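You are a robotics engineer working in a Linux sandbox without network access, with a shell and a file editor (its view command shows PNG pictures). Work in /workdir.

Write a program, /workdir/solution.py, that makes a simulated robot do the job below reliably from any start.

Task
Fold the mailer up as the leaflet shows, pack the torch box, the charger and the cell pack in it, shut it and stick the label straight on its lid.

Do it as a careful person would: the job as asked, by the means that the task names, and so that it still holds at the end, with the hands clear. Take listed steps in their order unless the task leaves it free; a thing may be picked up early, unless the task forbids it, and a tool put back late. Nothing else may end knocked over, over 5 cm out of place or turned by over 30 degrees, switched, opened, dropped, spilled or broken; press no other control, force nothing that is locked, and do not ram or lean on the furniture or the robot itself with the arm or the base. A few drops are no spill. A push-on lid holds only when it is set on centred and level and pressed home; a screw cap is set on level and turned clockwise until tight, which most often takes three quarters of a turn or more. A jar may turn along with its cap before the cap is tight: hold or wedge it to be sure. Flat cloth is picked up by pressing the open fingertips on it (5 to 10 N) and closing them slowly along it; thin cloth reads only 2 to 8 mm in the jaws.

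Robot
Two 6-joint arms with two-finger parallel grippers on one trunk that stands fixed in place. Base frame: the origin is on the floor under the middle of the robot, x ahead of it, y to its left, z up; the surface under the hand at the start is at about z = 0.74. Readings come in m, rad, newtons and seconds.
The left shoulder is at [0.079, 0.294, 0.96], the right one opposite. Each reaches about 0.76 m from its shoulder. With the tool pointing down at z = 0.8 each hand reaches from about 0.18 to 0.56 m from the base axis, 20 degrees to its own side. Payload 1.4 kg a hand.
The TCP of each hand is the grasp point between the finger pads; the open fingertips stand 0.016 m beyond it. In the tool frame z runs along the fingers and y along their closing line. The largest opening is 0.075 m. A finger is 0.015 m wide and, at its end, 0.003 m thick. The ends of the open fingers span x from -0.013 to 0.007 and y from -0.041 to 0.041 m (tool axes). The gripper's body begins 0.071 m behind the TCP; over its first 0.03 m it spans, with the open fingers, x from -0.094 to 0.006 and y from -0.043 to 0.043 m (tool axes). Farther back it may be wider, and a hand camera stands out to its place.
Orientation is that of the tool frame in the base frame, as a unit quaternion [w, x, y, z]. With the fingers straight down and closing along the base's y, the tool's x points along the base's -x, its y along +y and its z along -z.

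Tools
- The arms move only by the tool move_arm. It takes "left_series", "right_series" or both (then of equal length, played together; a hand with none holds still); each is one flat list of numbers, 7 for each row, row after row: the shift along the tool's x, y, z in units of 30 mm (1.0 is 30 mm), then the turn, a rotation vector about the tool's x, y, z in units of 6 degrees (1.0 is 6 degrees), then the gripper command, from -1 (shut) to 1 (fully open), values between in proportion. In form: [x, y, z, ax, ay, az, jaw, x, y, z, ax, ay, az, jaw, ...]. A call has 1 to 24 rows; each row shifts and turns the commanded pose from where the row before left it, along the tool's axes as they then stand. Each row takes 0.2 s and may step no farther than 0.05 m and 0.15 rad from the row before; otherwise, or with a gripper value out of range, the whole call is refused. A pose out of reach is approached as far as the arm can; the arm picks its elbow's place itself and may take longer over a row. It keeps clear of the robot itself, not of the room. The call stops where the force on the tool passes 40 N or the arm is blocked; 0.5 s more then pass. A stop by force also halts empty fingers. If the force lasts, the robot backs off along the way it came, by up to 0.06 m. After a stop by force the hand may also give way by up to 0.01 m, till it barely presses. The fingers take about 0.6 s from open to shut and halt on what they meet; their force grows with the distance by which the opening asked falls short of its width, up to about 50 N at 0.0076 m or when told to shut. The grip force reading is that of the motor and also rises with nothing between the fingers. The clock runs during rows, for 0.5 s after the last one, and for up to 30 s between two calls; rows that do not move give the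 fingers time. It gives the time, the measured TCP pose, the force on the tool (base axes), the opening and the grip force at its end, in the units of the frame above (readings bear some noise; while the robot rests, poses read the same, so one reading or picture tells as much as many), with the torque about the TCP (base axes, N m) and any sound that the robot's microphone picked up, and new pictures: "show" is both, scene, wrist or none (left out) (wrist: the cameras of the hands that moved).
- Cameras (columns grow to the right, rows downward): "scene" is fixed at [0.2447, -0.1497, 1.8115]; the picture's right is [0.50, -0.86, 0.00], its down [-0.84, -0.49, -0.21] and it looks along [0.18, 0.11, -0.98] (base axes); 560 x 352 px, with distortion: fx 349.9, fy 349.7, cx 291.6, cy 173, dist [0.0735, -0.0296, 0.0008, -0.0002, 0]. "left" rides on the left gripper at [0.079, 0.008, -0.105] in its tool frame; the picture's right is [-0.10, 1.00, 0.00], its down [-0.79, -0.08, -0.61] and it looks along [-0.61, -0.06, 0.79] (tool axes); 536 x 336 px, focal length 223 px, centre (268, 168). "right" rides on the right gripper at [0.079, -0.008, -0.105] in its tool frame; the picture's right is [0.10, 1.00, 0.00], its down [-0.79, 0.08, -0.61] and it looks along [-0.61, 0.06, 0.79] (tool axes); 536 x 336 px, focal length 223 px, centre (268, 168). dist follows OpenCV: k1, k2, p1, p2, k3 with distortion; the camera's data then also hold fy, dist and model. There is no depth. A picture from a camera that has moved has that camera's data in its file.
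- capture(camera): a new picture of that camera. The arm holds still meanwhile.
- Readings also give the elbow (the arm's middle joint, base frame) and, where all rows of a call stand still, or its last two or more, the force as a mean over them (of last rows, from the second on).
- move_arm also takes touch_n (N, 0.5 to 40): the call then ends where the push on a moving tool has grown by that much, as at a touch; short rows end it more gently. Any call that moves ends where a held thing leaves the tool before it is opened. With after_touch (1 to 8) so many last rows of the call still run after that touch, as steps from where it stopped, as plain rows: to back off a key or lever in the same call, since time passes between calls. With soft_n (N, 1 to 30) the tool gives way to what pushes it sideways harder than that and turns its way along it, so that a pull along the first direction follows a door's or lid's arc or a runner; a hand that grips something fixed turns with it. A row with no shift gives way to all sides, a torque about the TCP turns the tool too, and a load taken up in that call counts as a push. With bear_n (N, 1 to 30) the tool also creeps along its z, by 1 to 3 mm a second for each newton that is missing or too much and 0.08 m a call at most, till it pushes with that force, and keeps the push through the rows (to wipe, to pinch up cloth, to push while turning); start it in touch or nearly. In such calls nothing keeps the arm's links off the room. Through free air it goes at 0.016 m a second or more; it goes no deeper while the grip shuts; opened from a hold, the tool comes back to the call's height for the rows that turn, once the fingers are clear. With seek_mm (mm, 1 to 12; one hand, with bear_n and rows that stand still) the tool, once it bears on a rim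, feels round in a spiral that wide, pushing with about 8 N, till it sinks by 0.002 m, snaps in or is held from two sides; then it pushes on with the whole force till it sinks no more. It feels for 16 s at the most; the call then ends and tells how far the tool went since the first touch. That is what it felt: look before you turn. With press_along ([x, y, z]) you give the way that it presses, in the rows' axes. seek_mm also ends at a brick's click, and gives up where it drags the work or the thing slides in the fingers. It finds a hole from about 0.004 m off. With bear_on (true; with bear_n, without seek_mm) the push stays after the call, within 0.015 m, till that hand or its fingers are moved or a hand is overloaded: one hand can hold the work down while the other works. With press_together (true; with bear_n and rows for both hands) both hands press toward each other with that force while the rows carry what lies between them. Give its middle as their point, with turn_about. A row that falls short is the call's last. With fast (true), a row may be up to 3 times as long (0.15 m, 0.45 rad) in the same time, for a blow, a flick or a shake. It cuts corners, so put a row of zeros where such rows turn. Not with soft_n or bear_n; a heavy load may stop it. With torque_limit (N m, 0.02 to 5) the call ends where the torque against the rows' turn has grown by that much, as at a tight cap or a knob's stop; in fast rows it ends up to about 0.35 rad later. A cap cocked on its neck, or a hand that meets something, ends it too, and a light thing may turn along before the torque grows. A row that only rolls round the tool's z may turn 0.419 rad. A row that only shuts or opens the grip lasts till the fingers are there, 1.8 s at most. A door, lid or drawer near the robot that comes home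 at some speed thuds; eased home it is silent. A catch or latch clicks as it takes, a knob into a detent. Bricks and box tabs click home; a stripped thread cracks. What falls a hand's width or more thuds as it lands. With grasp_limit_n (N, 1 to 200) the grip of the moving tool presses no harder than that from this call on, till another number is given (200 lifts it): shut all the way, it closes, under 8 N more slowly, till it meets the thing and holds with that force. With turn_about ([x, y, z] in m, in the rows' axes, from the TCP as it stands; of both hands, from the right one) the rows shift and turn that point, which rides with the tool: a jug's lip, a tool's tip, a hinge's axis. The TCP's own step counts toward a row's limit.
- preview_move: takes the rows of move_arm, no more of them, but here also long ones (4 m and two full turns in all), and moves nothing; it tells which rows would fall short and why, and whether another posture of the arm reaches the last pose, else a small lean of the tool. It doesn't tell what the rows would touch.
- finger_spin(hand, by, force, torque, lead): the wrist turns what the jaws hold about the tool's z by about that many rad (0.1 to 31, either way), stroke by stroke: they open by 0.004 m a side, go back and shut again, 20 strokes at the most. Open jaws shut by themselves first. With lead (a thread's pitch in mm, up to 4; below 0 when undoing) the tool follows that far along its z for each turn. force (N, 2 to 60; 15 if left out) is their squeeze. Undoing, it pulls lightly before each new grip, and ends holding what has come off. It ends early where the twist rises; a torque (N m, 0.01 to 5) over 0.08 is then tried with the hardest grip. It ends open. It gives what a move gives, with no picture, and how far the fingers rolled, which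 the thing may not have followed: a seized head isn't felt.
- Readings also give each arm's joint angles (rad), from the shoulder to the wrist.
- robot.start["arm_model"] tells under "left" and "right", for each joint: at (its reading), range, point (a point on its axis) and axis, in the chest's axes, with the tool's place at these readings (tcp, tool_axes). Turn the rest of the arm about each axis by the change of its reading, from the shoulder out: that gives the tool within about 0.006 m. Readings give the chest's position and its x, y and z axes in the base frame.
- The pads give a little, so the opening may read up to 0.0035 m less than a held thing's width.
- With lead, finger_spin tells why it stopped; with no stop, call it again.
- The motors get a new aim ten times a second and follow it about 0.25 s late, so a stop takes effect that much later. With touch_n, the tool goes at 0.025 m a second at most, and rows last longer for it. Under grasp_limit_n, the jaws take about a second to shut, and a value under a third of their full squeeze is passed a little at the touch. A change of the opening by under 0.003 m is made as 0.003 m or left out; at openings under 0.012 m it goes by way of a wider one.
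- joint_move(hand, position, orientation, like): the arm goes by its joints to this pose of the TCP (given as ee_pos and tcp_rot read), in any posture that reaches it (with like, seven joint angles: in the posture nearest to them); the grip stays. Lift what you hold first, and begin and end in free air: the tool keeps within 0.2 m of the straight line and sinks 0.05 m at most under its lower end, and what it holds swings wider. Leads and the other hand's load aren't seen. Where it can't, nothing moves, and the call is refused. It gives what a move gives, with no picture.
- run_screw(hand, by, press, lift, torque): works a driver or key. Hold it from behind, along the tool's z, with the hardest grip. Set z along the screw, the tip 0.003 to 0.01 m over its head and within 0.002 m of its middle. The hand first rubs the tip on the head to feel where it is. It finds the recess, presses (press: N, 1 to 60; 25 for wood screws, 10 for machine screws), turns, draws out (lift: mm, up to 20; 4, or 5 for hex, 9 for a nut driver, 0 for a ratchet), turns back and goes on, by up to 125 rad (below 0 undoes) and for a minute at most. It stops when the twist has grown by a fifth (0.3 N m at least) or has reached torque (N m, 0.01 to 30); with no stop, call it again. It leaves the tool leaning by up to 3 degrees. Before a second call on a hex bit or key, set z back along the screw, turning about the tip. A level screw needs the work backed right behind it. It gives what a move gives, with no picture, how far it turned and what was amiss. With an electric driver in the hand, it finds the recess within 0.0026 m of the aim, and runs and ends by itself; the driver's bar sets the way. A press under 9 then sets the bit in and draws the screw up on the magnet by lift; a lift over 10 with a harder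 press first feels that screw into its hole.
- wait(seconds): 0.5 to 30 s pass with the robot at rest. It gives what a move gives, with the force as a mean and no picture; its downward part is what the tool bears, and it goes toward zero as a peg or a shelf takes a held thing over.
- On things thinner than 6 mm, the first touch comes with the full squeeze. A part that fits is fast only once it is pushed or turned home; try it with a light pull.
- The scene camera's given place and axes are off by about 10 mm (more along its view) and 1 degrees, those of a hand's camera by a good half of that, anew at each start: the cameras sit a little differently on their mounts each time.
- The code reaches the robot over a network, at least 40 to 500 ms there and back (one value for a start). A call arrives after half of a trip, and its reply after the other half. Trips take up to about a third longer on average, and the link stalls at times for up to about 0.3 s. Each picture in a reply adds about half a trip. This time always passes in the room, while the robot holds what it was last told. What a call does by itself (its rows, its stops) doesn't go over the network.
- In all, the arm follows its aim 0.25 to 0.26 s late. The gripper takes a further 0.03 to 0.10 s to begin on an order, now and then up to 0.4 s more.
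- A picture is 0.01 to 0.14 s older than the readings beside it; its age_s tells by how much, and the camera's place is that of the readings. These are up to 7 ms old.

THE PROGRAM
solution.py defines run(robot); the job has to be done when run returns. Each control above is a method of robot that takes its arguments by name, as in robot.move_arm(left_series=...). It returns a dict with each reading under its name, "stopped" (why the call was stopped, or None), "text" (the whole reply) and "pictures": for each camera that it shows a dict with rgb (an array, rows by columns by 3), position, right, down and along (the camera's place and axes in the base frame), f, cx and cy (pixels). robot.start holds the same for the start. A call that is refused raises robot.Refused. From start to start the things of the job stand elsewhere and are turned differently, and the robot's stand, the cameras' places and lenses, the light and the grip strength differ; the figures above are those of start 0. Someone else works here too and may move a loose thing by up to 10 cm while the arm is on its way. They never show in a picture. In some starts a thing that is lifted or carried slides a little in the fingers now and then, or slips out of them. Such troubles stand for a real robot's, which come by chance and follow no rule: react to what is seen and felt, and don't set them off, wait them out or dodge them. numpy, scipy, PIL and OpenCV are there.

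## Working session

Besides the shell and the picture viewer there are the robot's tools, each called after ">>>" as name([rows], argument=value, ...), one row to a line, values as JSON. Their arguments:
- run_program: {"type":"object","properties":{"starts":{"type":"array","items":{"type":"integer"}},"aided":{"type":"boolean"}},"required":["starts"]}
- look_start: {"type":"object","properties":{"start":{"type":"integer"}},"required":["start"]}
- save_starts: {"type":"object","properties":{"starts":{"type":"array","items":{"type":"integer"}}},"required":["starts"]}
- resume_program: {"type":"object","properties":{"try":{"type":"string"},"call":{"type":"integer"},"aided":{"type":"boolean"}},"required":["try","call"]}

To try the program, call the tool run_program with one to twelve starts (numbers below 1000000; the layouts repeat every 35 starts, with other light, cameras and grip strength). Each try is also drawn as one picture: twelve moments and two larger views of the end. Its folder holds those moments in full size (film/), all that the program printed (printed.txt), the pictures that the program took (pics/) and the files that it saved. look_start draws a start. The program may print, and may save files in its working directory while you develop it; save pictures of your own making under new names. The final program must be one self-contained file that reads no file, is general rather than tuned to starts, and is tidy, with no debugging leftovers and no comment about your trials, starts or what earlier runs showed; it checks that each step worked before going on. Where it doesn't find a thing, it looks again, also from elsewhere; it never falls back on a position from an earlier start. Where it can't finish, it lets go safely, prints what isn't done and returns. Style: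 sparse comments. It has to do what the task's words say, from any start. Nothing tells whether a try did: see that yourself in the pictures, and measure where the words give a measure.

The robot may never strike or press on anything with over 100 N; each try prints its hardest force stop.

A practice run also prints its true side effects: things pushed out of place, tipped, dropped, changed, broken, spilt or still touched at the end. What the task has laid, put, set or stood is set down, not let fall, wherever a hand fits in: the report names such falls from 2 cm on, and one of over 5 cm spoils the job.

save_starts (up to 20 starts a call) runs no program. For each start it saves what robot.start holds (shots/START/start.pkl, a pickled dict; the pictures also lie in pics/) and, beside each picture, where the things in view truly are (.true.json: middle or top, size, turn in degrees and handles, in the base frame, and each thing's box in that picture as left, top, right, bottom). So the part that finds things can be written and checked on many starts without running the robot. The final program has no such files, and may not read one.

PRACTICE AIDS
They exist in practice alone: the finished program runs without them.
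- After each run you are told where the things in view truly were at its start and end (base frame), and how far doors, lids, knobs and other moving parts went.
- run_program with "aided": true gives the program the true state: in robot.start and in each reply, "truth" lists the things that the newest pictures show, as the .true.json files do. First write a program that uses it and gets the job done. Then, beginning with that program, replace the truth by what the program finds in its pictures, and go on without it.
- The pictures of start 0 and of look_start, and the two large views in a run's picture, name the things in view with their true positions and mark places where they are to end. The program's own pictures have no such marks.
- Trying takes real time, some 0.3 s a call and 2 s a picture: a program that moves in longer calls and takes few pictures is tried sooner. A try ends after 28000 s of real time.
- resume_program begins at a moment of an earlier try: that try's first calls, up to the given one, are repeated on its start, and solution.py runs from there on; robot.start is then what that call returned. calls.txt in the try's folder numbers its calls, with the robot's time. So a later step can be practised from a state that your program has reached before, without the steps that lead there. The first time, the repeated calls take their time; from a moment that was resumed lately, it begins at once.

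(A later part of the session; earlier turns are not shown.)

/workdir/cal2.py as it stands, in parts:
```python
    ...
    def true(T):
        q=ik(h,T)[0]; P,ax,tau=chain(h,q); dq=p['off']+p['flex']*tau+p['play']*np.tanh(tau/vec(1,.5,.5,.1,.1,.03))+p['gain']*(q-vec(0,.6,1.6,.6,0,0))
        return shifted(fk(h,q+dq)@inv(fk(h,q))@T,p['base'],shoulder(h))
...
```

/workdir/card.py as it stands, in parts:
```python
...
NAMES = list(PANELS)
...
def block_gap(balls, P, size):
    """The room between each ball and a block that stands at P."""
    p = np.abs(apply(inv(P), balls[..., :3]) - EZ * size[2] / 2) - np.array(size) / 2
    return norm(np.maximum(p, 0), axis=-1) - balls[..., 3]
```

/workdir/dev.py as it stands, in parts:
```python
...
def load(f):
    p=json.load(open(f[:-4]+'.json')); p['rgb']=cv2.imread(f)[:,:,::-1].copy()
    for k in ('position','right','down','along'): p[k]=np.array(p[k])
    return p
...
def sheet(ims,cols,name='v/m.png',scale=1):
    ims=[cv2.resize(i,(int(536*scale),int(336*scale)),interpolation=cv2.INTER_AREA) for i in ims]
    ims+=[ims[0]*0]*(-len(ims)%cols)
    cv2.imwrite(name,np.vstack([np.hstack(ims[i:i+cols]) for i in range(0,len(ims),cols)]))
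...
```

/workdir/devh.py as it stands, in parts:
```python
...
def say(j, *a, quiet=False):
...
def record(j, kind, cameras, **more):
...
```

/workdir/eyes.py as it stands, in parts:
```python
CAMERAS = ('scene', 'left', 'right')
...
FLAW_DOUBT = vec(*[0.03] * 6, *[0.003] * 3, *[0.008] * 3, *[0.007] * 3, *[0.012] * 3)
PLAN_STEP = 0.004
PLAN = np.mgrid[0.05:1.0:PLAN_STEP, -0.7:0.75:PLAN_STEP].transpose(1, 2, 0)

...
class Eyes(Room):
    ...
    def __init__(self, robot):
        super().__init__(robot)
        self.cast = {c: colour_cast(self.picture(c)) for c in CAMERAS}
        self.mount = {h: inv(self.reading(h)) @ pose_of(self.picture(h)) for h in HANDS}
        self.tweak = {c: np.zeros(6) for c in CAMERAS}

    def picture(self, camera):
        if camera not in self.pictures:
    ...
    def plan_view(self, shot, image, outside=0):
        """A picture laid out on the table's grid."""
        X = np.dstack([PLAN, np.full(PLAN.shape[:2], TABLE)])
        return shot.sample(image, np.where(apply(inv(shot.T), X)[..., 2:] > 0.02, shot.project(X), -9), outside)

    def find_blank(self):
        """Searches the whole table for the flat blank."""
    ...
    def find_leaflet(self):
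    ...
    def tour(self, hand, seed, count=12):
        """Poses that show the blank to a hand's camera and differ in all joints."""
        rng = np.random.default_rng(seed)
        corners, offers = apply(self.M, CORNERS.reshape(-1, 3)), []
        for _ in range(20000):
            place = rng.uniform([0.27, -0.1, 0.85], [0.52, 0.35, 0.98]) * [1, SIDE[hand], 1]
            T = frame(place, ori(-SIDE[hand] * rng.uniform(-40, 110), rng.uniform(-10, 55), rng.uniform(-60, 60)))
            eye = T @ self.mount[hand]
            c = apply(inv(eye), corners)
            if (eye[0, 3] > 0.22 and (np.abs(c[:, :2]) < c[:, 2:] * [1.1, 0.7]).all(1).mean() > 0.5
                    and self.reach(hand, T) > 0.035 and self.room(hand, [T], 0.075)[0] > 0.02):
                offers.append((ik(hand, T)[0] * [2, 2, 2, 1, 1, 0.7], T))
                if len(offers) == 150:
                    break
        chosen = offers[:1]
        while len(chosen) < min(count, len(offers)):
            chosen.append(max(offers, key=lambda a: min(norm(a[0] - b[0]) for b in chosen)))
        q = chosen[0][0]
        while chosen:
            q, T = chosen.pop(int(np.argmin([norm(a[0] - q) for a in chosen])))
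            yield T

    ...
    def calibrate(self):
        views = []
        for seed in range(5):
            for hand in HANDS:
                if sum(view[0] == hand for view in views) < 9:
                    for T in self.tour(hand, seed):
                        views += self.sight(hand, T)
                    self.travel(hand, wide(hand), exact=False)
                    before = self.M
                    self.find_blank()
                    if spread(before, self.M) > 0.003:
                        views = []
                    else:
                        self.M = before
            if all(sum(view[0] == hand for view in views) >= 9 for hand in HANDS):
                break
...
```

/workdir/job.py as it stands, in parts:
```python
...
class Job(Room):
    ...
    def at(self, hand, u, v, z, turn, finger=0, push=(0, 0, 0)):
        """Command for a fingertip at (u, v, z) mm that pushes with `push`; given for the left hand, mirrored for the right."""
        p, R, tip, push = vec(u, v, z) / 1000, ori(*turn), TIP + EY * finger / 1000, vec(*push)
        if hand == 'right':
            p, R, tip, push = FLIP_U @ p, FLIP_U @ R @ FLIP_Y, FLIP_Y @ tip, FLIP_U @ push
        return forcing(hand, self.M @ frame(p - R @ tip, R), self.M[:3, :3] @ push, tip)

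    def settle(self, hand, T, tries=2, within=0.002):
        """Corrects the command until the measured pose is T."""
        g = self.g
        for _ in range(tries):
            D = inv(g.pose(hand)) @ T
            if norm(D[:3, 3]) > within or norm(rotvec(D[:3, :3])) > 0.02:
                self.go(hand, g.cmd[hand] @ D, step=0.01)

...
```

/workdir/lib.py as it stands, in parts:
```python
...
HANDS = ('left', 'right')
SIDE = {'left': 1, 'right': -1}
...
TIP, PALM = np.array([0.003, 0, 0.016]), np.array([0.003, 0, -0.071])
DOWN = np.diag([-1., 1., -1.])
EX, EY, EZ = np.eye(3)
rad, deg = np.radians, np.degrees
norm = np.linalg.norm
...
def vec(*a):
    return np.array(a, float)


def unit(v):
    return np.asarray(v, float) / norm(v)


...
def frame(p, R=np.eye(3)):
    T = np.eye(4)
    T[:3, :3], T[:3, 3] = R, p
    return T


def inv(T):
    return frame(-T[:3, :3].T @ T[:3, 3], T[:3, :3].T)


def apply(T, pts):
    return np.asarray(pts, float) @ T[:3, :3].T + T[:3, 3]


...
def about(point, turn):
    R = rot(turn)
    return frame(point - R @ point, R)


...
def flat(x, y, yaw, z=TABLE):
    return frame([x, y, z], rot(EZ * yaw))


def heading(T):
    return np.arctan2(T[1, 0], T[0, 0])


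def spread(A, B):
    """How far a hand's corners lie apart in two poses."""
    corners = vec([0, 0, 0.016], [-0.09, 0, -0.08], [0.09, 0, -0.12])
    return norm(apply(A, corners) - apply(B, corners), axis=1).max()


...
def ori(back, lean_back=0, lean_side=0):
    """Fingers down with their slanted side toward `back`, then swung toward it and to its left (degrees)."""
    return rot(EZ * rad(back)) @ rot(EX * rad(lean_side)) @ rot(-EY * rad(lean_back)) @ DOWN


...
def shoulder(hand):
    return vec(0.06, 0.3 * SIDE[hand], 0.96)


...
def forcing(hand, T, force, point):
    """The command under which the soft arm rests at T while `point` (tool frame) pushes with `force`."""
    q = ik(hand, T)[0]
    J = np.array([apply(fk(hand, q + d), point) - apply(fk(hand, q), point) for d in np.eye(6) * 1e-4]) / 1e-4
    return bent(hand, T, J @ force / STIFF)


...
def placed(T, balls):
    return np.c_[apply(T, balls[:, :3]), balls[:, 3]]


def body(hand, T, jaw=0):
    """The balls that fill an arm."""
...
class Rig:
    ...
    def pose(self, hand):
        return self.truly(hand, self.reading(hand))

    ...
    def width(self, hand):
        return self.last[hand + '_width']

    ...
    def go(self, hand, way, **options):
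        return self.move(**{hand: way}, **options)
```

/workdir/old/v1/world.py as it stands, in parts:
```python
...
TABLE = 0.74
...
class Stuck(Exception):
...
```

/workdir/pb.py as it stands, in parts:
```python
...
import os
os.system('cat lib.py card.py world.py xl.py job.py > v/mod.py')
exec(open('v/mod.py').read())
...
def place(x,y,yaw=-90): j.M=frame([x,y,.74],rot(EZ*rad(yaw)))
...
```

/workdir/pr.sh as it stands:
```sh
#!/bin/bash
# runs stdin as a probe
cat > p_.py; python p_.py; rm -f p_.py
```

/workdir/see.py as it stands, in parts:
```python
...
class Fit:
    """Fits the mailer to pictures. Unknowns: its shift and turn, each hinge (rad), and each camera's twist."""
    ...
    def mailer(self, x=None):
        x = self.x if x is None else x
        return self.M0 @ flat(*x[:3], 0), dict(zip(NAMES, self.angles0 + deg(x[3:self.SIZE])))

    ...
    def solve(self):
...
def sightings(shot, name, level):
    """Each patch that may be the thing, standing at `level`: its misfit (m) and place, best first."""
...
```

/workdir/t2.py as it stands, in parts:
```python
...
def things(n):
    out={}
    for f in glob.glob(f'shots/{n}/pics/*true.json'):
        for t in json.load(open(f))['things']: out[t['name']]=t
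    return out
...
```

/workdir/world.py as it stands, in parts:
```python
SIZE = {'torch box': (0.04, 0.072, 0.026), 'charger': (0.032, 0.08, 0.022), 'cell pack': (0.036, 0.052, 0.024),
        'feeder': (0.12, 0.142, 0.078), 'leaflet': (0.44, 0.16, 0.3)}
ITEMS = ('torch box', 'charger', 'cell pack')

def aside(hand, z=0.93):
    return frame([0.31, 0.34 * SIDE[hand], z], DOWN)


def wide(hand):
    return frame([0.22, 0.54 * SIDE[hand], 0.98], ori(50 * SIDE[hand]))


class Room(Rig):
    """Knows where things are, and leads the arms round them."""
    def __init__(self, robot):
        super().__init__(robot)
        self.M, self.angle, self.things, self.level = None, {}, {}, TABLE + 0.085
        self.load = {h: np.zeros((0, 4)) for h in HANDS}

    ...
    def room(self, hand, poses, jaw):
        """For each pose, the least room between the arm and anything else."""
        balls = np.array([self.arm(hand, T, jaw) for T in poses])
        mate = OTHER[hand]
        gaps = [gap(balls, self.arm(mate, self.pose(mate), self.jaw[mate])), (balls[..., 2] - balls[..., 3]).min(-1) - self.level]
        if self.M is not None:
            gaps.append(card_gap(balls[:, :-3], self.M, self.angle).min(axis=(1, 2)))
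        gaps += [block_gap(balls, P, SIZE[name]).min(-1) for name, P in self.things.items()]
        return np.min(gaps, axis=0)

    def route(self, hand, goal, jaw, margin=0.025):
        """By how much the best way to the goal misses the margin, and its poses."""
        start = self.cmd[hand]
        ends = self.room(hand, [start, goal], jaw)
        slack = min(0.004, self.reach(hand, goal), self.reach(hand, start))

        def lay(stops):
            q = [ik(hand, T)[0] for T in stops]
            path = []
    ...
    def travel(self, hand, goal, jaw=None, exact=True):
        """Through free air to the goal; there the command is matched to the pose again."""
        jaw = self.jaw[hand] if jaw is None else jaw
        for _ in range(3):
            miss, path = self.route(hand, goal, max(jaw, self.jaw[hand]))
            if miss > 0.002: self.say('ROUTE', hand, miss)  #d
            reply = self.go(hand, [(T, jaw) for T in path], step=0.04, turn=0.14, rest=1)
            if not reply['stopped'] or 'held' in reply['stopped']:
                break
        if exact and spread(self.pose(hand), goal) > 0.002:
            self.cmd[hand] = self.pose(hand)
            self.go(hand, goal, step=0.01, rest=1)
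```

```bash
cd /workdir && cat dry.py | head -60; cat res.py resume.py; cat runs/099_start31/log.txt | cut -c1-220 | head -40; python - <<'E'
import json
print(json.dumps(json.load(open('shots/1/pics/000_scene.true.json')),indent=0)[:100])
for t in json.load(open('shots/1/pics/000_scene.true.json'))['things'][:8]: print(t)
E
```

```text
# dry run of solution.py on a perfect robot: prints reach / clearance warnings.  usage: dry.py [x y yaw]
import sys,pickle,json,copy,importlib
from lib import *
import solution,clr
import os
CARD=os.environ.get('CARD'); ANG=eval(os.environ.get('ANG','{}'))
class Fake:
    Refused=RuntimeError
    def __init__(s,x,y,yaw):
        s.T={'left':frame([.33,.3,.95],DOWN),'right':frame([.33,-.3,.95],DOWN)}; s.j={h:.075 for h in HANDS}; s.n=0
        s.truth=[dict(name='mailer',centre=[x,y,.741],yaw=yaw,tilt=0)]; s.truth+=[dict(name='mailer '+k,now=ANG.get(solution.SHORT[k],{'back wall':74,'front wall':74}.get(k,0))) for k in solution.SHORT]; s.truth+=[dict(name=n,centre=c,yaw=w) for n,c,w in (('torch box',[.312,.351,.753],141),('charger',[.607,.314,.751],164),('cell pack',[.316,-.254,.752],-82),('label',eval(os.environ.get('LAB','[.482,-.361,.815]')),float(os.environ.get('LYAW',-80))))]; s.start=s.rep()
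    def rep(s):
        r=dict(stopped=None,text='',pictures={},truth=s.truth,time=0)
        for h in HANDS:
            x,y,z,w=Rot.from_matrix(s.T[h][:3,:3]).as_quat()
            r.update({h+'_ee_pos':s.T[h][:3,3].copy(),h+'_tcp_rot':[w,x,y,z],h+'_width':s.j[h],h+'_ft_force':[0,0,0],h+'_finger_force':0,h+'_torque':[0,0,0]})
        return r
    def move_arm(s,left_series=None,right_series=None,**k):
        s.n+=1; S={h:np.reshape(v,(-1,7)) for h,v in (('left',left_series),('right',right_series)) if v is not None}
        w=dict(gap=9,left=9,right=9,trunk=9,table=9); qq={}; hit={}
        for i in range(len(next(iter(S.values())))):
            for h,v in S.items():
                assert norm(v[i,:3])*.03<=.05 and rad(norm(v[i,3:6])*6)<=.15,'long row'
                s.T[h]=s.T[h]@frame(v[i,:3]*.03,rot(rad(v[i,3:6]*6))); s.j[h]=(v[i,6]+1)*.0375
                q,m=ik(h,s.T[h])
                if m<w[h]: w[h]=m; qq[h]=q
                b=body(h,s.T[h],s.j[h])[[i for i in range(45) if i>25 or i%13>3]]; zt=min(apply(s.T[h],[.003,0,.016])[2]-.74,0); w['table']=min(w['table'],(b[:,2]-b[:,3]).min()-.74-zt)
                w['trunk']=min(w['trunk'],trunk_gap(s.T[h]))
            if solution.JOBS and solution.JOBS[-1].M is not None and CARD:
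                J=solution.JOBS[-1]
                for h in S:
                    for kk,vv in clr.clear(h,s.T[h],s.j[h],J.M,J.angle,skip=('tip','table')).items():
                        if vv<4: hit[(h[0]+kk[0],kk[1])]=min(vv,hit.get((h[0]+kk[0],kk[1]),9))
            w['gap']=min(w['gap'],gap(*[body(h,s.T[h],s.j[h]) for h in HANDS]))
        bad={k:round(float(v),3) for k,v in w.items() if v<dict(gap=.012,trunk=.005,table=.002).get(k,.08)}
        if hit: bad['card']=clr.worst(hit,4)
        if bad:
            import traceback
            st=[f'{f.name}:{f.lineno}' for f in traceback.extract_stack() if f.filename.endswith('solution.py') and f.name not in ('play','move','play2','go','run')]
            print('!! call',s.n,st,bad,{h:np.round(q,2).tolist() for h,q in qq.items() if h in bad},file=sys.stderr)
        return s.rep()
    def wait(s,**k): return s.rep()
    def capture(s,**k): return s.rep()
a=[float(v) for v in sys.argv[1:]] or [.40,0,-90]
import io,contextlib
f=Fake(*a)
if solution.RESUME: f.T={h:np.array(solution.RESUME[0][h]) for h in HANDS}; f.j=dict(solution.RESUME[1]); f.start=f.rep()
with contextlib.redirect_stdout(io.StringIO()): solution.run(f)
print('calls',f.n)
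# res.py TRY CALL -> resume.py (commanded poses at that call; put it last in mk.sh)
import sys,pickle
t,c=sys.argv[1],int(sys.argv[2])
tm=float(open(f'runs/{t}/calls.txt').read().split('\n')[c-1].split()[1])
C=pickle.load(open(f'runs/{t}/cmds.pkl','rb')); e=[x for x in C if x[0]<tm+.3][-1]
print(tm,e[0]); open('resume.py','w').write('\nRESUME=%r\n'%((e[1],{k:float(v) for k,v in e[2].items()}),))

RESUME=({'left': [[0.09205805700404394, 0.9955878431979477, 0.018170322426924065, 0.3901237153132218], [0.5417562784452398, -0.03476669358110177, -0.839816296449766, 0.025425903557720474], [-0.8354791732328245, 0.0871557427476582, -0.5425665190557746, 0.8837498950856753], [0.0, 0.0, 0.0, 1.0]], 'right': [[-0.9964795198754285, 0.01121819061709952, 0.0830826014765637, 0.5018637926975836], [0.07083831368884488, 0.6426897100201722, 0.7628445909540863, -0.03666774794185395], [-0.04483859701814824, 0.7660444431189777, -0.6412218113757349, 0.775394064773066], [0.0, 0.0, 0.0, 1.0]]}, {'left': 0.072, 'right': 0.0})
   ! #2 stopped in row 20 (right hand): the arm was blocked (forearm on something outside); the commanded pose is now the measured one
   ! #3 stopped in row 4 (right hand): the arm was blocked (forearm on something outside); the commanded pose is now the measured one
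   ! #4 stopped in row 5 (right hand): the arm was blocked (forearm on something outside); the commanded pose is now the measured one
#5 blank 0.8124 163 0.7799 |  (265 117 -83)
#5 leaflet (734 297 -88) (274 133 -82) | = (265 117 -83)
144 0.9664; 153 0.9387; 120 0.9023; 70 0.8046; 111 0.888; 145 0.8951; 120 0.9231; 106 0.9381; 110 0.9565; 96 0.9143; 91 0.9286; 103 0.8803; #34 blank 0.8074 162 0.7751 | = (265 117 -83)
107 0.6369; 109 0.6124; 157 0.882; 148 0.908; 180 0.9474; 138 0.965; 99 0.9706; 59 0.8551; 136 0.9067; 177 0.9219; 142 0.8304; 148 0.6549;    ! #60 stopped in row 10 (right hand): the arm was blocked; the commanded pose 
   ! #61 stopped in row 6 (right hand): the arm was blocked; the commanded pose is now the measured one
   ! #62 stopped in row 8 (right hand): the arm was blocked; the commanded pose is now the measured one
#63 blank 0.8107 152 0.7273 | = (265 117 -83)
152 0.8736; 95 0.9135; 85 0.9341; 97 0.8362; 148 0.908; 119 0.8947; 95 0.8962; 105 0.9813; 91 0.7647; 121 0.9098; 79 0.8404; 95 0.9223; #93 blank 0.8099 161 0.774 | = (265 117 -83)
69 0.552; 132 0.9167; 118 0.9516; 181 0.9526; 122 0.9683; 137 0.9195; 84 0.9767; 72 0.7742; 119 0.9084; 37 0.2782; 158 0.798; 110 0.9322;    ! #120 stopped in row 4 (right hand): the arm was blocked (forearm on something
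   ! #121 stopped in row 5 (right hand): the arm was blocked; the commanded pose is now the measured one
   ! #122 stopped in row 3 (right hand): the arm was blocked; the commanded pose is now the measured one
#123 blank 0.8073 164 0.781 | = (265 117 -83)
145 0.9177; 110 0.9483; 115 0.9426; 151 0.8935; 105 0.8678; 100 0.885; 125 0.9328; 119 0.9084; 103 0.8879; 82 0.8913; 111 0.888; 79 0.9186; #150 blank 0.8079 164 0.781 | = (265 117 -83)
#150 calibrated 22 0.8253 [-1.17 0.797 -0.163 -3.19 -0.0892 -1.52] [-2.39 1.18 -0.235 2.3 3.03 -2.79] | = (265 117 -83)
#150 M (273 113 -84) | = (265 117 -83)
== cal #150 t=307 real=434 cpu=25
   ! #169 stopped in row 15 (right hand): the arm was blocked (forearm on something outside); the commanded pose is now the measured one
   ! #170 stopped in row 5 (right hand): the arm was blocked (forearm on something outside); the commanded pose is now the measured one
   ! #171 stopped in row 5 (right hand): the arm was blocked (forearm on something outside); the commanded pose is now the measured one
   ! #172 stopped in row 9 (right hand): the arm was blocked (forearm on something outside); the commanded pose is now the measured one
#176 touch l -1.427 tip 2 1 2 F -2 -0 8 w0.0 | = (265 117 -83)
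#184 touch r -0.5276 tip -0 2 2 F 5 -2 5 w0.0 | = (265 117 -83)
== end #185 t=377 real=519 cpu=26
{
"time_s": 0.0,
"things": [
{
"name": "mailer",
"centre": [
0.411,
0.055,
0.741
],
"size": [
0.196,
{'name': 'mailer', 'centre': [0.411, 0.055, 0.741], 'size': [0.196, 0.123, 0.003], 'yaw': -83.0, 'tilt': 0, 'foot_top_z': [0.74, 0.743], 'box': [233, 125, 293, 182]}
{'name': 'torch box', 'centre': [0.312, 0.351, 0.753], 'size': [0.04, 0.072, 0.026], 'yaw': 141.0, 'tilt': 0, 'foot_top_z': [0.74, 0.766], 'box': [177, 115, 192, 127]}
{'name': 'mailer inside', 'top': [0.415, 0.055, 0.743], 'size': [0.152, 0.096], 'yaw': -83.0}
{'name': 'charger', 'centre': [0.607, 0.314, 0.751], 'size': [0.032, 0.08, 0.022], 'yaw': 164.0, 'tilt': 0, 'foot_top_z': [0.74, 0.762], 'box': [246, 56, 264, 79]}
{'name': 'cell pack', 'centre': [0.317, -0.252, 0.752], 'size': [0.036, 0.052, 0.024], 'yaw': -79.0, 'tilt': 0, 'foot_top_z': [0.74, 0.764], 'box': [305, 232, 323, 252]}
{'name': 'label', 'centre': [0.479, -0.366, 0.815], 'size': [0.095, 0.095, 0.0], 'yaw': -77.0, 'tilt': 0, 'foot_top_z': [0.814, 0.816], 'box': [359, 208, 402, 253]}
{'name': 'mailer right front ear', 'centre': [0.334, -0.078, 0.741], 'handles': [[0.341, -0.099, 0.741]], 'moves': 'turns', 'axis': [-0.99, -0.12, 0.0], 'pivot': [0.329, -0.05, 0.741], 'now': -0.0, 'shut_open': [90.0, 0.0], 'box': [266, 196, 277, 208]}
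{'name': 'mailer right wall top', 'centre': [0.43, -0.109, 0.741], 'moves': 'turns', 'axis': [-0.99, -0.12, 0.0], 'pivot': [0.43, -0.106, 0.741], 'now': 0.0, 'shut_open': [90.0, 0.0]}
```

```bash
cd /workdir && ./pr.sh <<'E'
exec(open('dev.py').read())
ims=[cv2.imread(f'shots/{i}/pics/000_scene.png') for i in (4,6,8,15,26,31)]
sheet(ims,3,scale=0.95)
E
```

```text
(no output)
```

View /workdir/v/m.png

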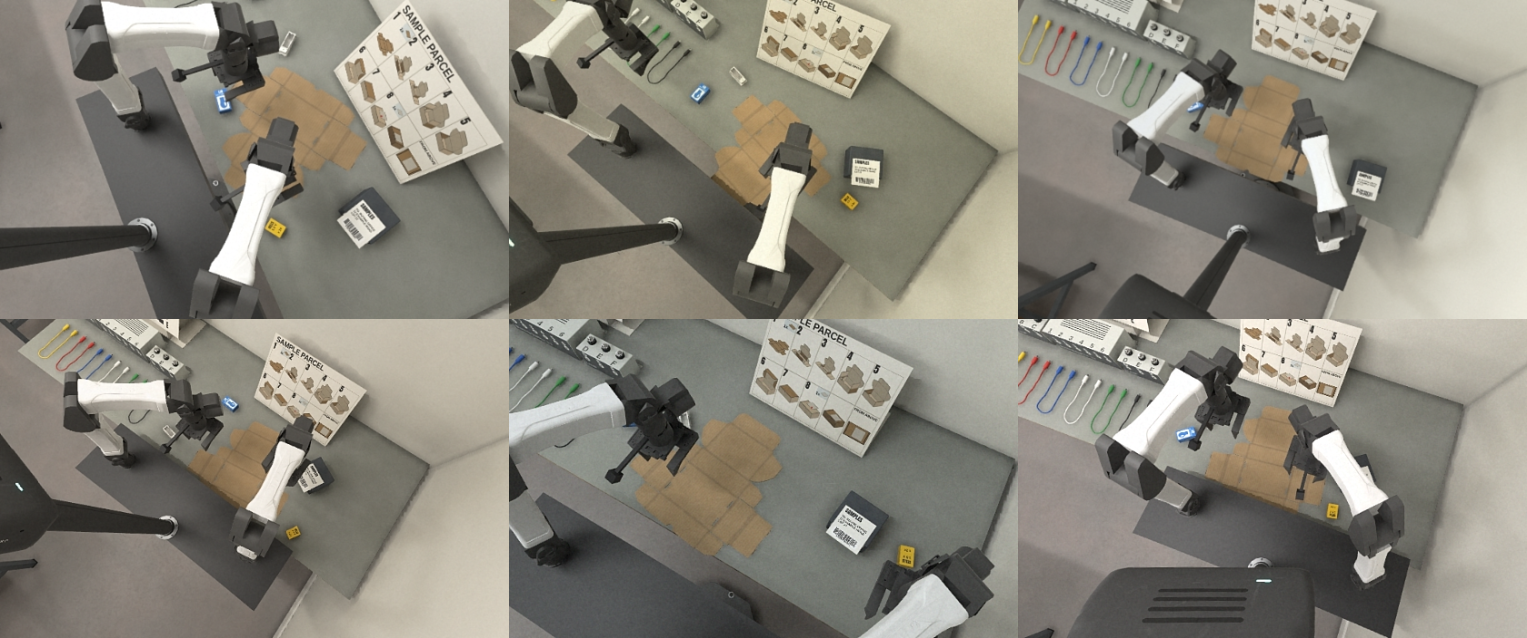

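```bash
cd /workdir && mkdir -p old/v2 && cp *.py old/v2/ && python - <<'E'
import re
s=open('world.py').read()
s=s.replace('''def wide(hand):
    return frame([0.22, 0.54 * SIDE[hand], 0.98], ori(50 * SIDE[hand]))


''','')
s=s.replace('''def aside(hand, z=0.93):
    return frame([0.31, 0.34 * SIDE[hand], z], DOWN)
''','''def aside(hand, z=0.95):
    return frame([0.31, 0.36 * SIDE[hand], z], DOWN)
''')
s=s.replace('''        self.M, self.angle, self.things, self.level = None, {}, {}, TABLE + 0.085
''','''        self.M, self.angle, self.things, self.level, self.wall = None, {}, {}, TABLE + 0.085, -0.5
''')
s=s.replace('''(balls[..., 2] - balls[..., 3]).min(-1) - self.level]
''','''*((balls[..., 1:3] - balls[..., 3:]).min(1) - [self.wall, self.level]).T]
''')
s=s.replace('''        for _ in range(3):
            miss, path''','''        for margin in (0.025, 0.05):
            miss, path''').replace("max(jaw, self.jaw[hand]))\n            if miss","max(jaw, self.jaw[hand]), margin)\n            if miss")
s=s.replace('''            if not reply['stopped'] or 'held' in reply['stopped']:
                break
''','''            if not reply['stopped'] or 'held' in reply['stopped']:
                break
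        else:
            raise Stuck(f'the {hand} arm cannot get through')
''').replace("def route(self, hand, goal, jaw, margin=0.025)","def route(self, hand, goal, jaw, margin)")
open('world.py','w').write(s)

s=open('eyes.py').read()
s=s.replace("        self.tweak = {c: np.zeros(6) for c in CAMERAS}\n","        self.tweak = {c: np.zeros(6) for c in CAMERAS}\n        self.bare, self.mirages = np.zeros(PLAN.shape[:2], bool), []\n")
s=s.replace("self.travel(hand, wide(hand), exact=False)","self.travel(hand, aside(hand), exact=False)")
s=s.replace("place = rng.uniform([0.27, -0.1, 0.85], [0.52, 0.35, 0.98])","place = rng.uniform([0.27, -0.15, 0.85], [0.52, 0.45, 0.98])")
s+='''
    def note_table(self):
        """Adds what the scene picture shows of the bare table."""
        shot = self.shot('scene')
        light, hue = self.plan_view(shot, shot.soft.mean(2) * (1 - shot.arms)), self.plan_view(shot, shot.hue)
        level = np.median(light[(light > 0) & (np.abs(PLAN - [0.5, 0]) < [0.15, 0.45]).all(-1)])
        shade = np.log(np.maximum(light, 1) / level)
        even = cv2.morphologyEx(shade, cv2.MORPH_GRADIENT, np.ones((3, 3))) < 0.16
        self.bare |= even & (np.abs(shade) < 0.4) & (np.abs(hue) < 0.16) | (self.plan_view(shot, shot.card) > 0.5)

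    def spot(self, name, cameras):
        """Where the pictures of this moment show a thing, if they do."""
        offers = []
        for camera in cameras:
            shot = self.shot(camera)
            for misfit, P in sightings(shot, 'label', TABLE + 0.075) if name == 'feeder' else sightings(shot, name, TABLE):
                if name == 'feeder':
                    P = flat(*P[:2, 3], heading(P) % (np.pi / 2) - np.pi / 2 * (1 + (heading(P) % (np.pi / 2) > np.pi / 4))) @ frame(EY * LABEL_OFFSET)
                middle = vec([*P[:2, 3], TABLE + 0.01, 0])
                others = [block_gap(middle, self.things[k], SIZE[k])[0] for k in ('leaflet', 'feeder') if k in self.things and k != name]
                others += [norm(P[:2, 3] - p) - 0.04 for k, p in self.mirages if k == name]
                away = min(norm(P[:2, 3] - self.things[name][:2, 3]), 0.3) if name in self.things else 0
                if misfit < 0.0028 and min(others + [1]) > 0:
                    offers.append((misfit + 0.01 * away + 0.002 * norm(shot.T[:3, 3] - P[:3, 3]), P))
        return min(offers, key=lambda o: o[0])[1] if offers else None

    def find(self, name):
        """Looks for a thing, from other places too if need be."""
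        side = 1 if name in ('torch box', 'charger') else -1
        if name in self.things:
            side = np.sign(self.things[name][1, 3])
        views = [(y, turn) for way in (side, -side) for y, turn in way * vec([0.36, 0], [0.12, 30], [0.4, -40], [0.02, -20])]
        for y, turn in [(0, 0)] + views:
            hand = 'left' if y > 0 else 'right'
            if y and not len(self.load[hand]):
                self.travel(hand, frame([0.33, y, 0.96], ori(turn, 10)), 0.075, exact=False)
            P = self.spot(name, ('scene', hand) if y else CAMERAS)
            if P is not None:
                self.say('found', name, P, self.off(name, P))  #d
                self.things[name] = P
                self.wall = min(self.wall, P[1, 3] - 0.11)
                return P
            self.record('miss', CAMERAS, name=name)  #d
        raise Stuck(f'the {name} is nowhere to be seen')

    def survey(self):
        for hand in HANDS:
            self.travel(hand, aside(hand), exact=False)
        self.find_blank()
        self.find_leaflet()
        if not self.recall():  #d
            self.calibrate()  #D
        self.find_leaflet()
        self.note_table()
        self.travel('left', frame([0.22, 0.54, 0.98], ori(50)), exact=False)
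        self.travel('right', frame([0.33, -0.05, 0.96], ori(30)), exact=False)
        self.note_table()
        self.record('survey', CAMERAS)  #d
        for name in ('feeder',) + ITEMS:
            self.find(name)
        self.level = TABLE + 0.005

    def look(self, cameras=CAMERAS, shift=6, **doubts):
        """Fits the mailer to new pictures; how far it may have gone is given in mm, and for hinges in degrees."""
        shots = [self.shot(camera) for camera in cameras]
        hinges = [rad(doubts.get(name, 3 * (abs(self.angle.get(name, 0)) > 3))) for name in NAMES]
        eyes = [[0.0005] * 3 + [0.001] * 3 if shot.far else [0.0015] * 3 + [0.006] * 3 for shot in shots]
        self.record('look', cameras, shift=shift, doubts=doubts)  #d
        fit = Fit(shots, self.M, self.angle, np.r_[vec(1, 1, 7) * shift / 1000, hinges, np.ravel(eyes)]).solve()
        self.M, self.angle = fit.mailer()
        self.judge(fit)  #d
        return fit
'''
s=s.replace("PLAN_STEP = 0.004\n","LABEL_OFFSET = 0.0235\nPLAN_STEP = 0.004\n")
open('eyes.py','w').write(s)
E
cat > hands.py <<'E'


FLIP_U, FLIP_Y = np.diag([-1., 1, 1]), np.diag([1., -1, 1])
NOTHING = np.zeros((0, 4))


def raised(T, height):
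    return frame(EZ * height) @ T


def grasps(leans, sides=(0,)):
    """The tool's frames on an item that it takes across its width."""
    turns = [ori(back, lean, side) for side in sides for lean in leans for back in (90, -90)]
    return [frame(vec(0, 0, 0.005) - R @ TIP + R[:, 0] * [1, 1, 0] * 0.004, R) for R in turns]


class Hands(Eyes):
    """Moves that are told in the mailer's frame, and the handling of the items."""

    def at(self, hand, u, v, z, turn, finger=0, push=(0, 0, 0), point=None):
        """Command for a fingertip at (u, v, z) mm that pushes with `push`; given for the left hand, mirrored for the right."""
        p, R, tip, push = vec(u, v, z) / 1000, ori(*turn), TIP + EY * finger / 1000, vec(*push)
        if hand == 'right':
            p, R, tip, push = FLIP_U @ p, FLIP_U @ R @ FLIP_Y, FLIP_Y @ tip, FLIP_U @ push
        T = self.M @ frame(p - R @ tip, R)
        return forcing(hand, T, self.M[:3, :3] @ push, tip if point is None else point) if push.any() else T

    def tip(self, hand, finger=0):
        return apply(inv(self.M) @ self.pose(hand), TIP + EY * finger / 1000 * SIDE[hand]) * 1000 * [SIDE[hand], 1, 1]

    def settle(self, hand, T, tries=2):
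        """Corrects the command until the measured pose is T."""
        for _ in range(tries):
            if spread(self.pose(hand), T) > 0.0025:
                self.go(hand, self.cmd[hand] @ inv(self.pose(hand)) @ T, step=0.01)

    def fits(self, hand, poses, jaw, skip=None):
        """The least margin of some poses, to the arm's reach and to the things on the table."""
        reach = min(self.reach(hand, T) for T in poses)
        if reach < 0:
            return reach
        balls = np.vstack([body(hand, T, jaw) for T in poses])
        gaps = [block_gap(balls, P, SIZE[name]).min() for name, P in self.things.items() if name != skip]
        return min(reach, (balls[:, 1] - balls[:, 3]).min() - self.wall, *gaps)

    def best_grasp(self, name, places, offers, hands=HANDS):
        """The margin, hand and grasp that suit an item at all these places."""
        jaw, best = SIZE[name][0] + 0.028, (-1, None, None)
        for k, G in enumerate(offers):
            for hand in hands:
                margin = min(self.fits(hand, [raised(P @ G, h) for P in places for h in (0, 0.06)], jaw, name), 0.03)
                margin -= 1e-4 * k + 0.02 * max(0, -places[0][1, 3] * SIDE[hand])
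                best = max(best, (margin, hand, G), key=lambda b: b[0])
        return best

    def hover(self, hand, name, T, jaw):
        """Goes to just short of T and looks at the item from there; true if it still lies where it was seen."""
        before = self.things[name]
        self.travel(hand, raised(T @ frame(-EZ * 0.05), 0.02), jaw)
        self.record('hover', [hand], name=name)  #d
        P = self.spot(name, [hand])
        P = self.spot(name, ['scene']) if P is None else P
        if P is None:
            self.mirages = self.mirages[-2:] + [(name, before[:2, 3])] * (self.doubted == name)
            self.doubted = name
            self.travel(hand, aside(hand), exact=False)
            self.find(name)
            return False
        self.doubted = None
        self.things[name] = P if P[:3, 0] @ before[:3, 0] > 0 else P @ flat(0, 0, np.pi, 0)
        self.say('hover', name, P, self.off(name, P))  #d
        return spread(self.things[name], before) < 0.04

    def pick(self, hand, name, G):
        """Takes an item; gives the tool's frame on it, or None."""
        size = SIZE[name]
        if not self.hover(hand, name, self.things[name] @ G, size[0] + 0.028):
            return None
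        P = self.things[name]
        self.go(hand, [raised(P @ G, 0.035), raised(P @ G, 0.012)], step=0.015)
        self.settle(hand, raised(P @ G, 0.012), 1)
        self.go(hand, raised(self.cmd[hand], -0.013), step=0.006, rest=1)
        self.go(hand, (self.cmd[hand], 0), rest=6, grasp_limit_n=12)
        self.say('pick', name, apply(inv(P) @ self.pose(hand), TIP) * 1000, self.width(hand))  #d
        if not self.holds(hand, name):
            self.go(hand, [(self.cmd[hand], 0.075)] * 3 + [raised(self.cmd[hand], 0.06)])
            return None
        held = inv(P) @ self.pose(hand)
        tip = apply(held, TIP)
        held = frame(-EX * tip[0]) @ about(tip, np.cross(held[:3, 1], EX * np.sign(held[0, 1]))) @ held
        del self.things[name]
        self.load[hand] = placed(inv(held), vec(*[[0, y * (size[1] - size[0]) / 2, size[2] / 2, size[0] / 2] for y in (-1, 0, 1)]))
        return held

    def holds(self, hand, name):
        return -0.008 < self.width(hand) - SIZE[name][0] < 0.004

    def release(self, hand, name, P, rise):
        self.go(hand, (self.cmd[hand], SIZE[name][0] + 0.01), rest=3)
        self.load[hand], self.things[name] = NOTHING, P
        self.go(hand, raised(self.cmd[hand], rise), step=0.02)

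    def drag(self, name):
        """Draws an item that is out of reach toward the robot with a fingertip."""
        P = self.things[name]
        hand = 'left' if P[1, 3] > 0 else 'right'
        inward = unit((shoulder(hand) - P[:3, 3]) * [1, 1, 0])
        offers = [ori(deg(np.arctan2(-inward[1], -inward[0])), lean) for lean in (20, 30, 40, 50, 60)]

        def on(R, way=0, z=0):
            return frame(self.things[name][:3, 3] + inward * (way + 0.005) + EZ * (SIZE[name][2] + z) - R @ TIP, R)
        R = max(offers, key=lambda R: min(self.fits(hand, [on(R), on(R, 0, 0.04)], 0, name), 0.025))
        way = np.clip(norm((shoulder(hand) - P[:3, 3])[:2]) - 0.44, 0.05, 0.15)
        if self.hover(hand, name, on(R), 0.06):
            self.go(hand, [(on(R, 0, 0.03), 0), on(R, 0, 0.012)], step=0.012)
            self.go(hand, [on(R)] + [forcing(hand, on(R, s), -EZ * 4 + inward * 2 * (s > 0), TIP) for s in (0, way)], step=0.008)
            self.go(hand, raised(self.pose(hand), 0.06), step=0.015)
            self.things[name] = frame(inward * way) @ self.things[name]

    def parking(self, name, keep_out):
        """The nearest free place from which an item can be packed; None if it lies at such a place."""
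        P, size = self.things[name], vec(*SIZE[name])
        bare = self.bare.copy()
        for item in ITEMS:
            if item in self.things:
                bare |= block_gap(np.dstack([PLAN, np.full(PLAN.shape, [TABLE, 0.02])]), self.things[item], SIZE[item]) < 0
        bare = cv2.morphologyEx(np.uint8(bare), cv2.MORPH_CLOSE, np.ones((3, 3)))
        space = cv2.distanceTransform(bare, cv2.DIST_L2, 3) * PLAN_STEP
        front = self.things['leaflet'][0, 3] - 0.47 if 'leaflet' in self.things else 0.3
        offers = [(0, P)]
        for x, y in PLAN[::4, ::4][space[::4, ::4] > 0.055]:
            if max(front, 0.27) < x < 0.6 and self.wall + 0.1 < y < 0.62:
                away = np.arctan2(y - 0.3 * np.sign(y), x - 0.06) - np.pi / 2
                offers += [(0.05 + norm([x, y] - P[:2, 3]) + 0.05 * abs(turn), flat(x, y, away + turn)) for turn in (0, -0.6, 0.6)]
        others = np.vstack([keep_out] + [placed(Q, vec(*[[0, y, 0.02, 0.035] for y in (-0.025, 0.025)]))
                                         for item, Q in self.things.items() if item in ITEMS and item != name])
        best = (-1, P)
        for _, Q in sorted(offers, key=lambda o: o[0]):
            near = others[norm(others[:, :2] - Q[:2, 3], axis=1) < 0.15]
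            margin = min([*block_gap(near, Q, size), 0.02])
            if margin > best[0]:
                margin = min(margin, self.best_grasp(name, [Q], grasps([35]), ['left' if Q[1, 3] > 0 else 'right'])[0])
                best = max(best, (margin + 0.005 * (Q is P), Q), key=lambda b: b[0])
            if best[0] > 0.019:
                break
        self.say('parking', name, best[0], best[1])  #d
        return None if best[1] is P else best[1]

    def park(self, name, keep_out):
        """Sets an item where it is out of the way and well to take."""
        for _ in range(8):
            Q = self.parking(name, keep_out)
            if Q is None:
                return
            P, offers = self.things[name], grasps((20, 35, 5, -10, 50), (0, 10, -10))
            margin, hand, G, Q = max(((*self.best_grasp(name, [P, end], offers), end) for end in (Q, Q @ flat(0, 0, np.pi, 0))), key=lambda b: b[0])
            self.say('grasp', hand, margin)  #d
            if margin < 0.004 and norm((P[:3, 3] - shoulder('left' if P[1, 3] > 0 else 'right'))[:2]) > 0.48:
                self.drag(name)
            else:
                held = self.pick(hand, name, G)
                if held is not None:
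                    self.go(hand, raised(self.cmd[hand], 0.035), step=0.015)
                    self.travel(hand, raised(Q @ held, 0.035))
                    self.go(hand, raised(Q @ held, -0.002), step=0.007, rest=1)
                    self.release(hand, name, Q, 0.05)
            self.travel(hand, aside(hand), exact=False)
            self.find(name)
        raise Stuck(f'the {name} could not be set aside')
E
```

```text
(no output)
```

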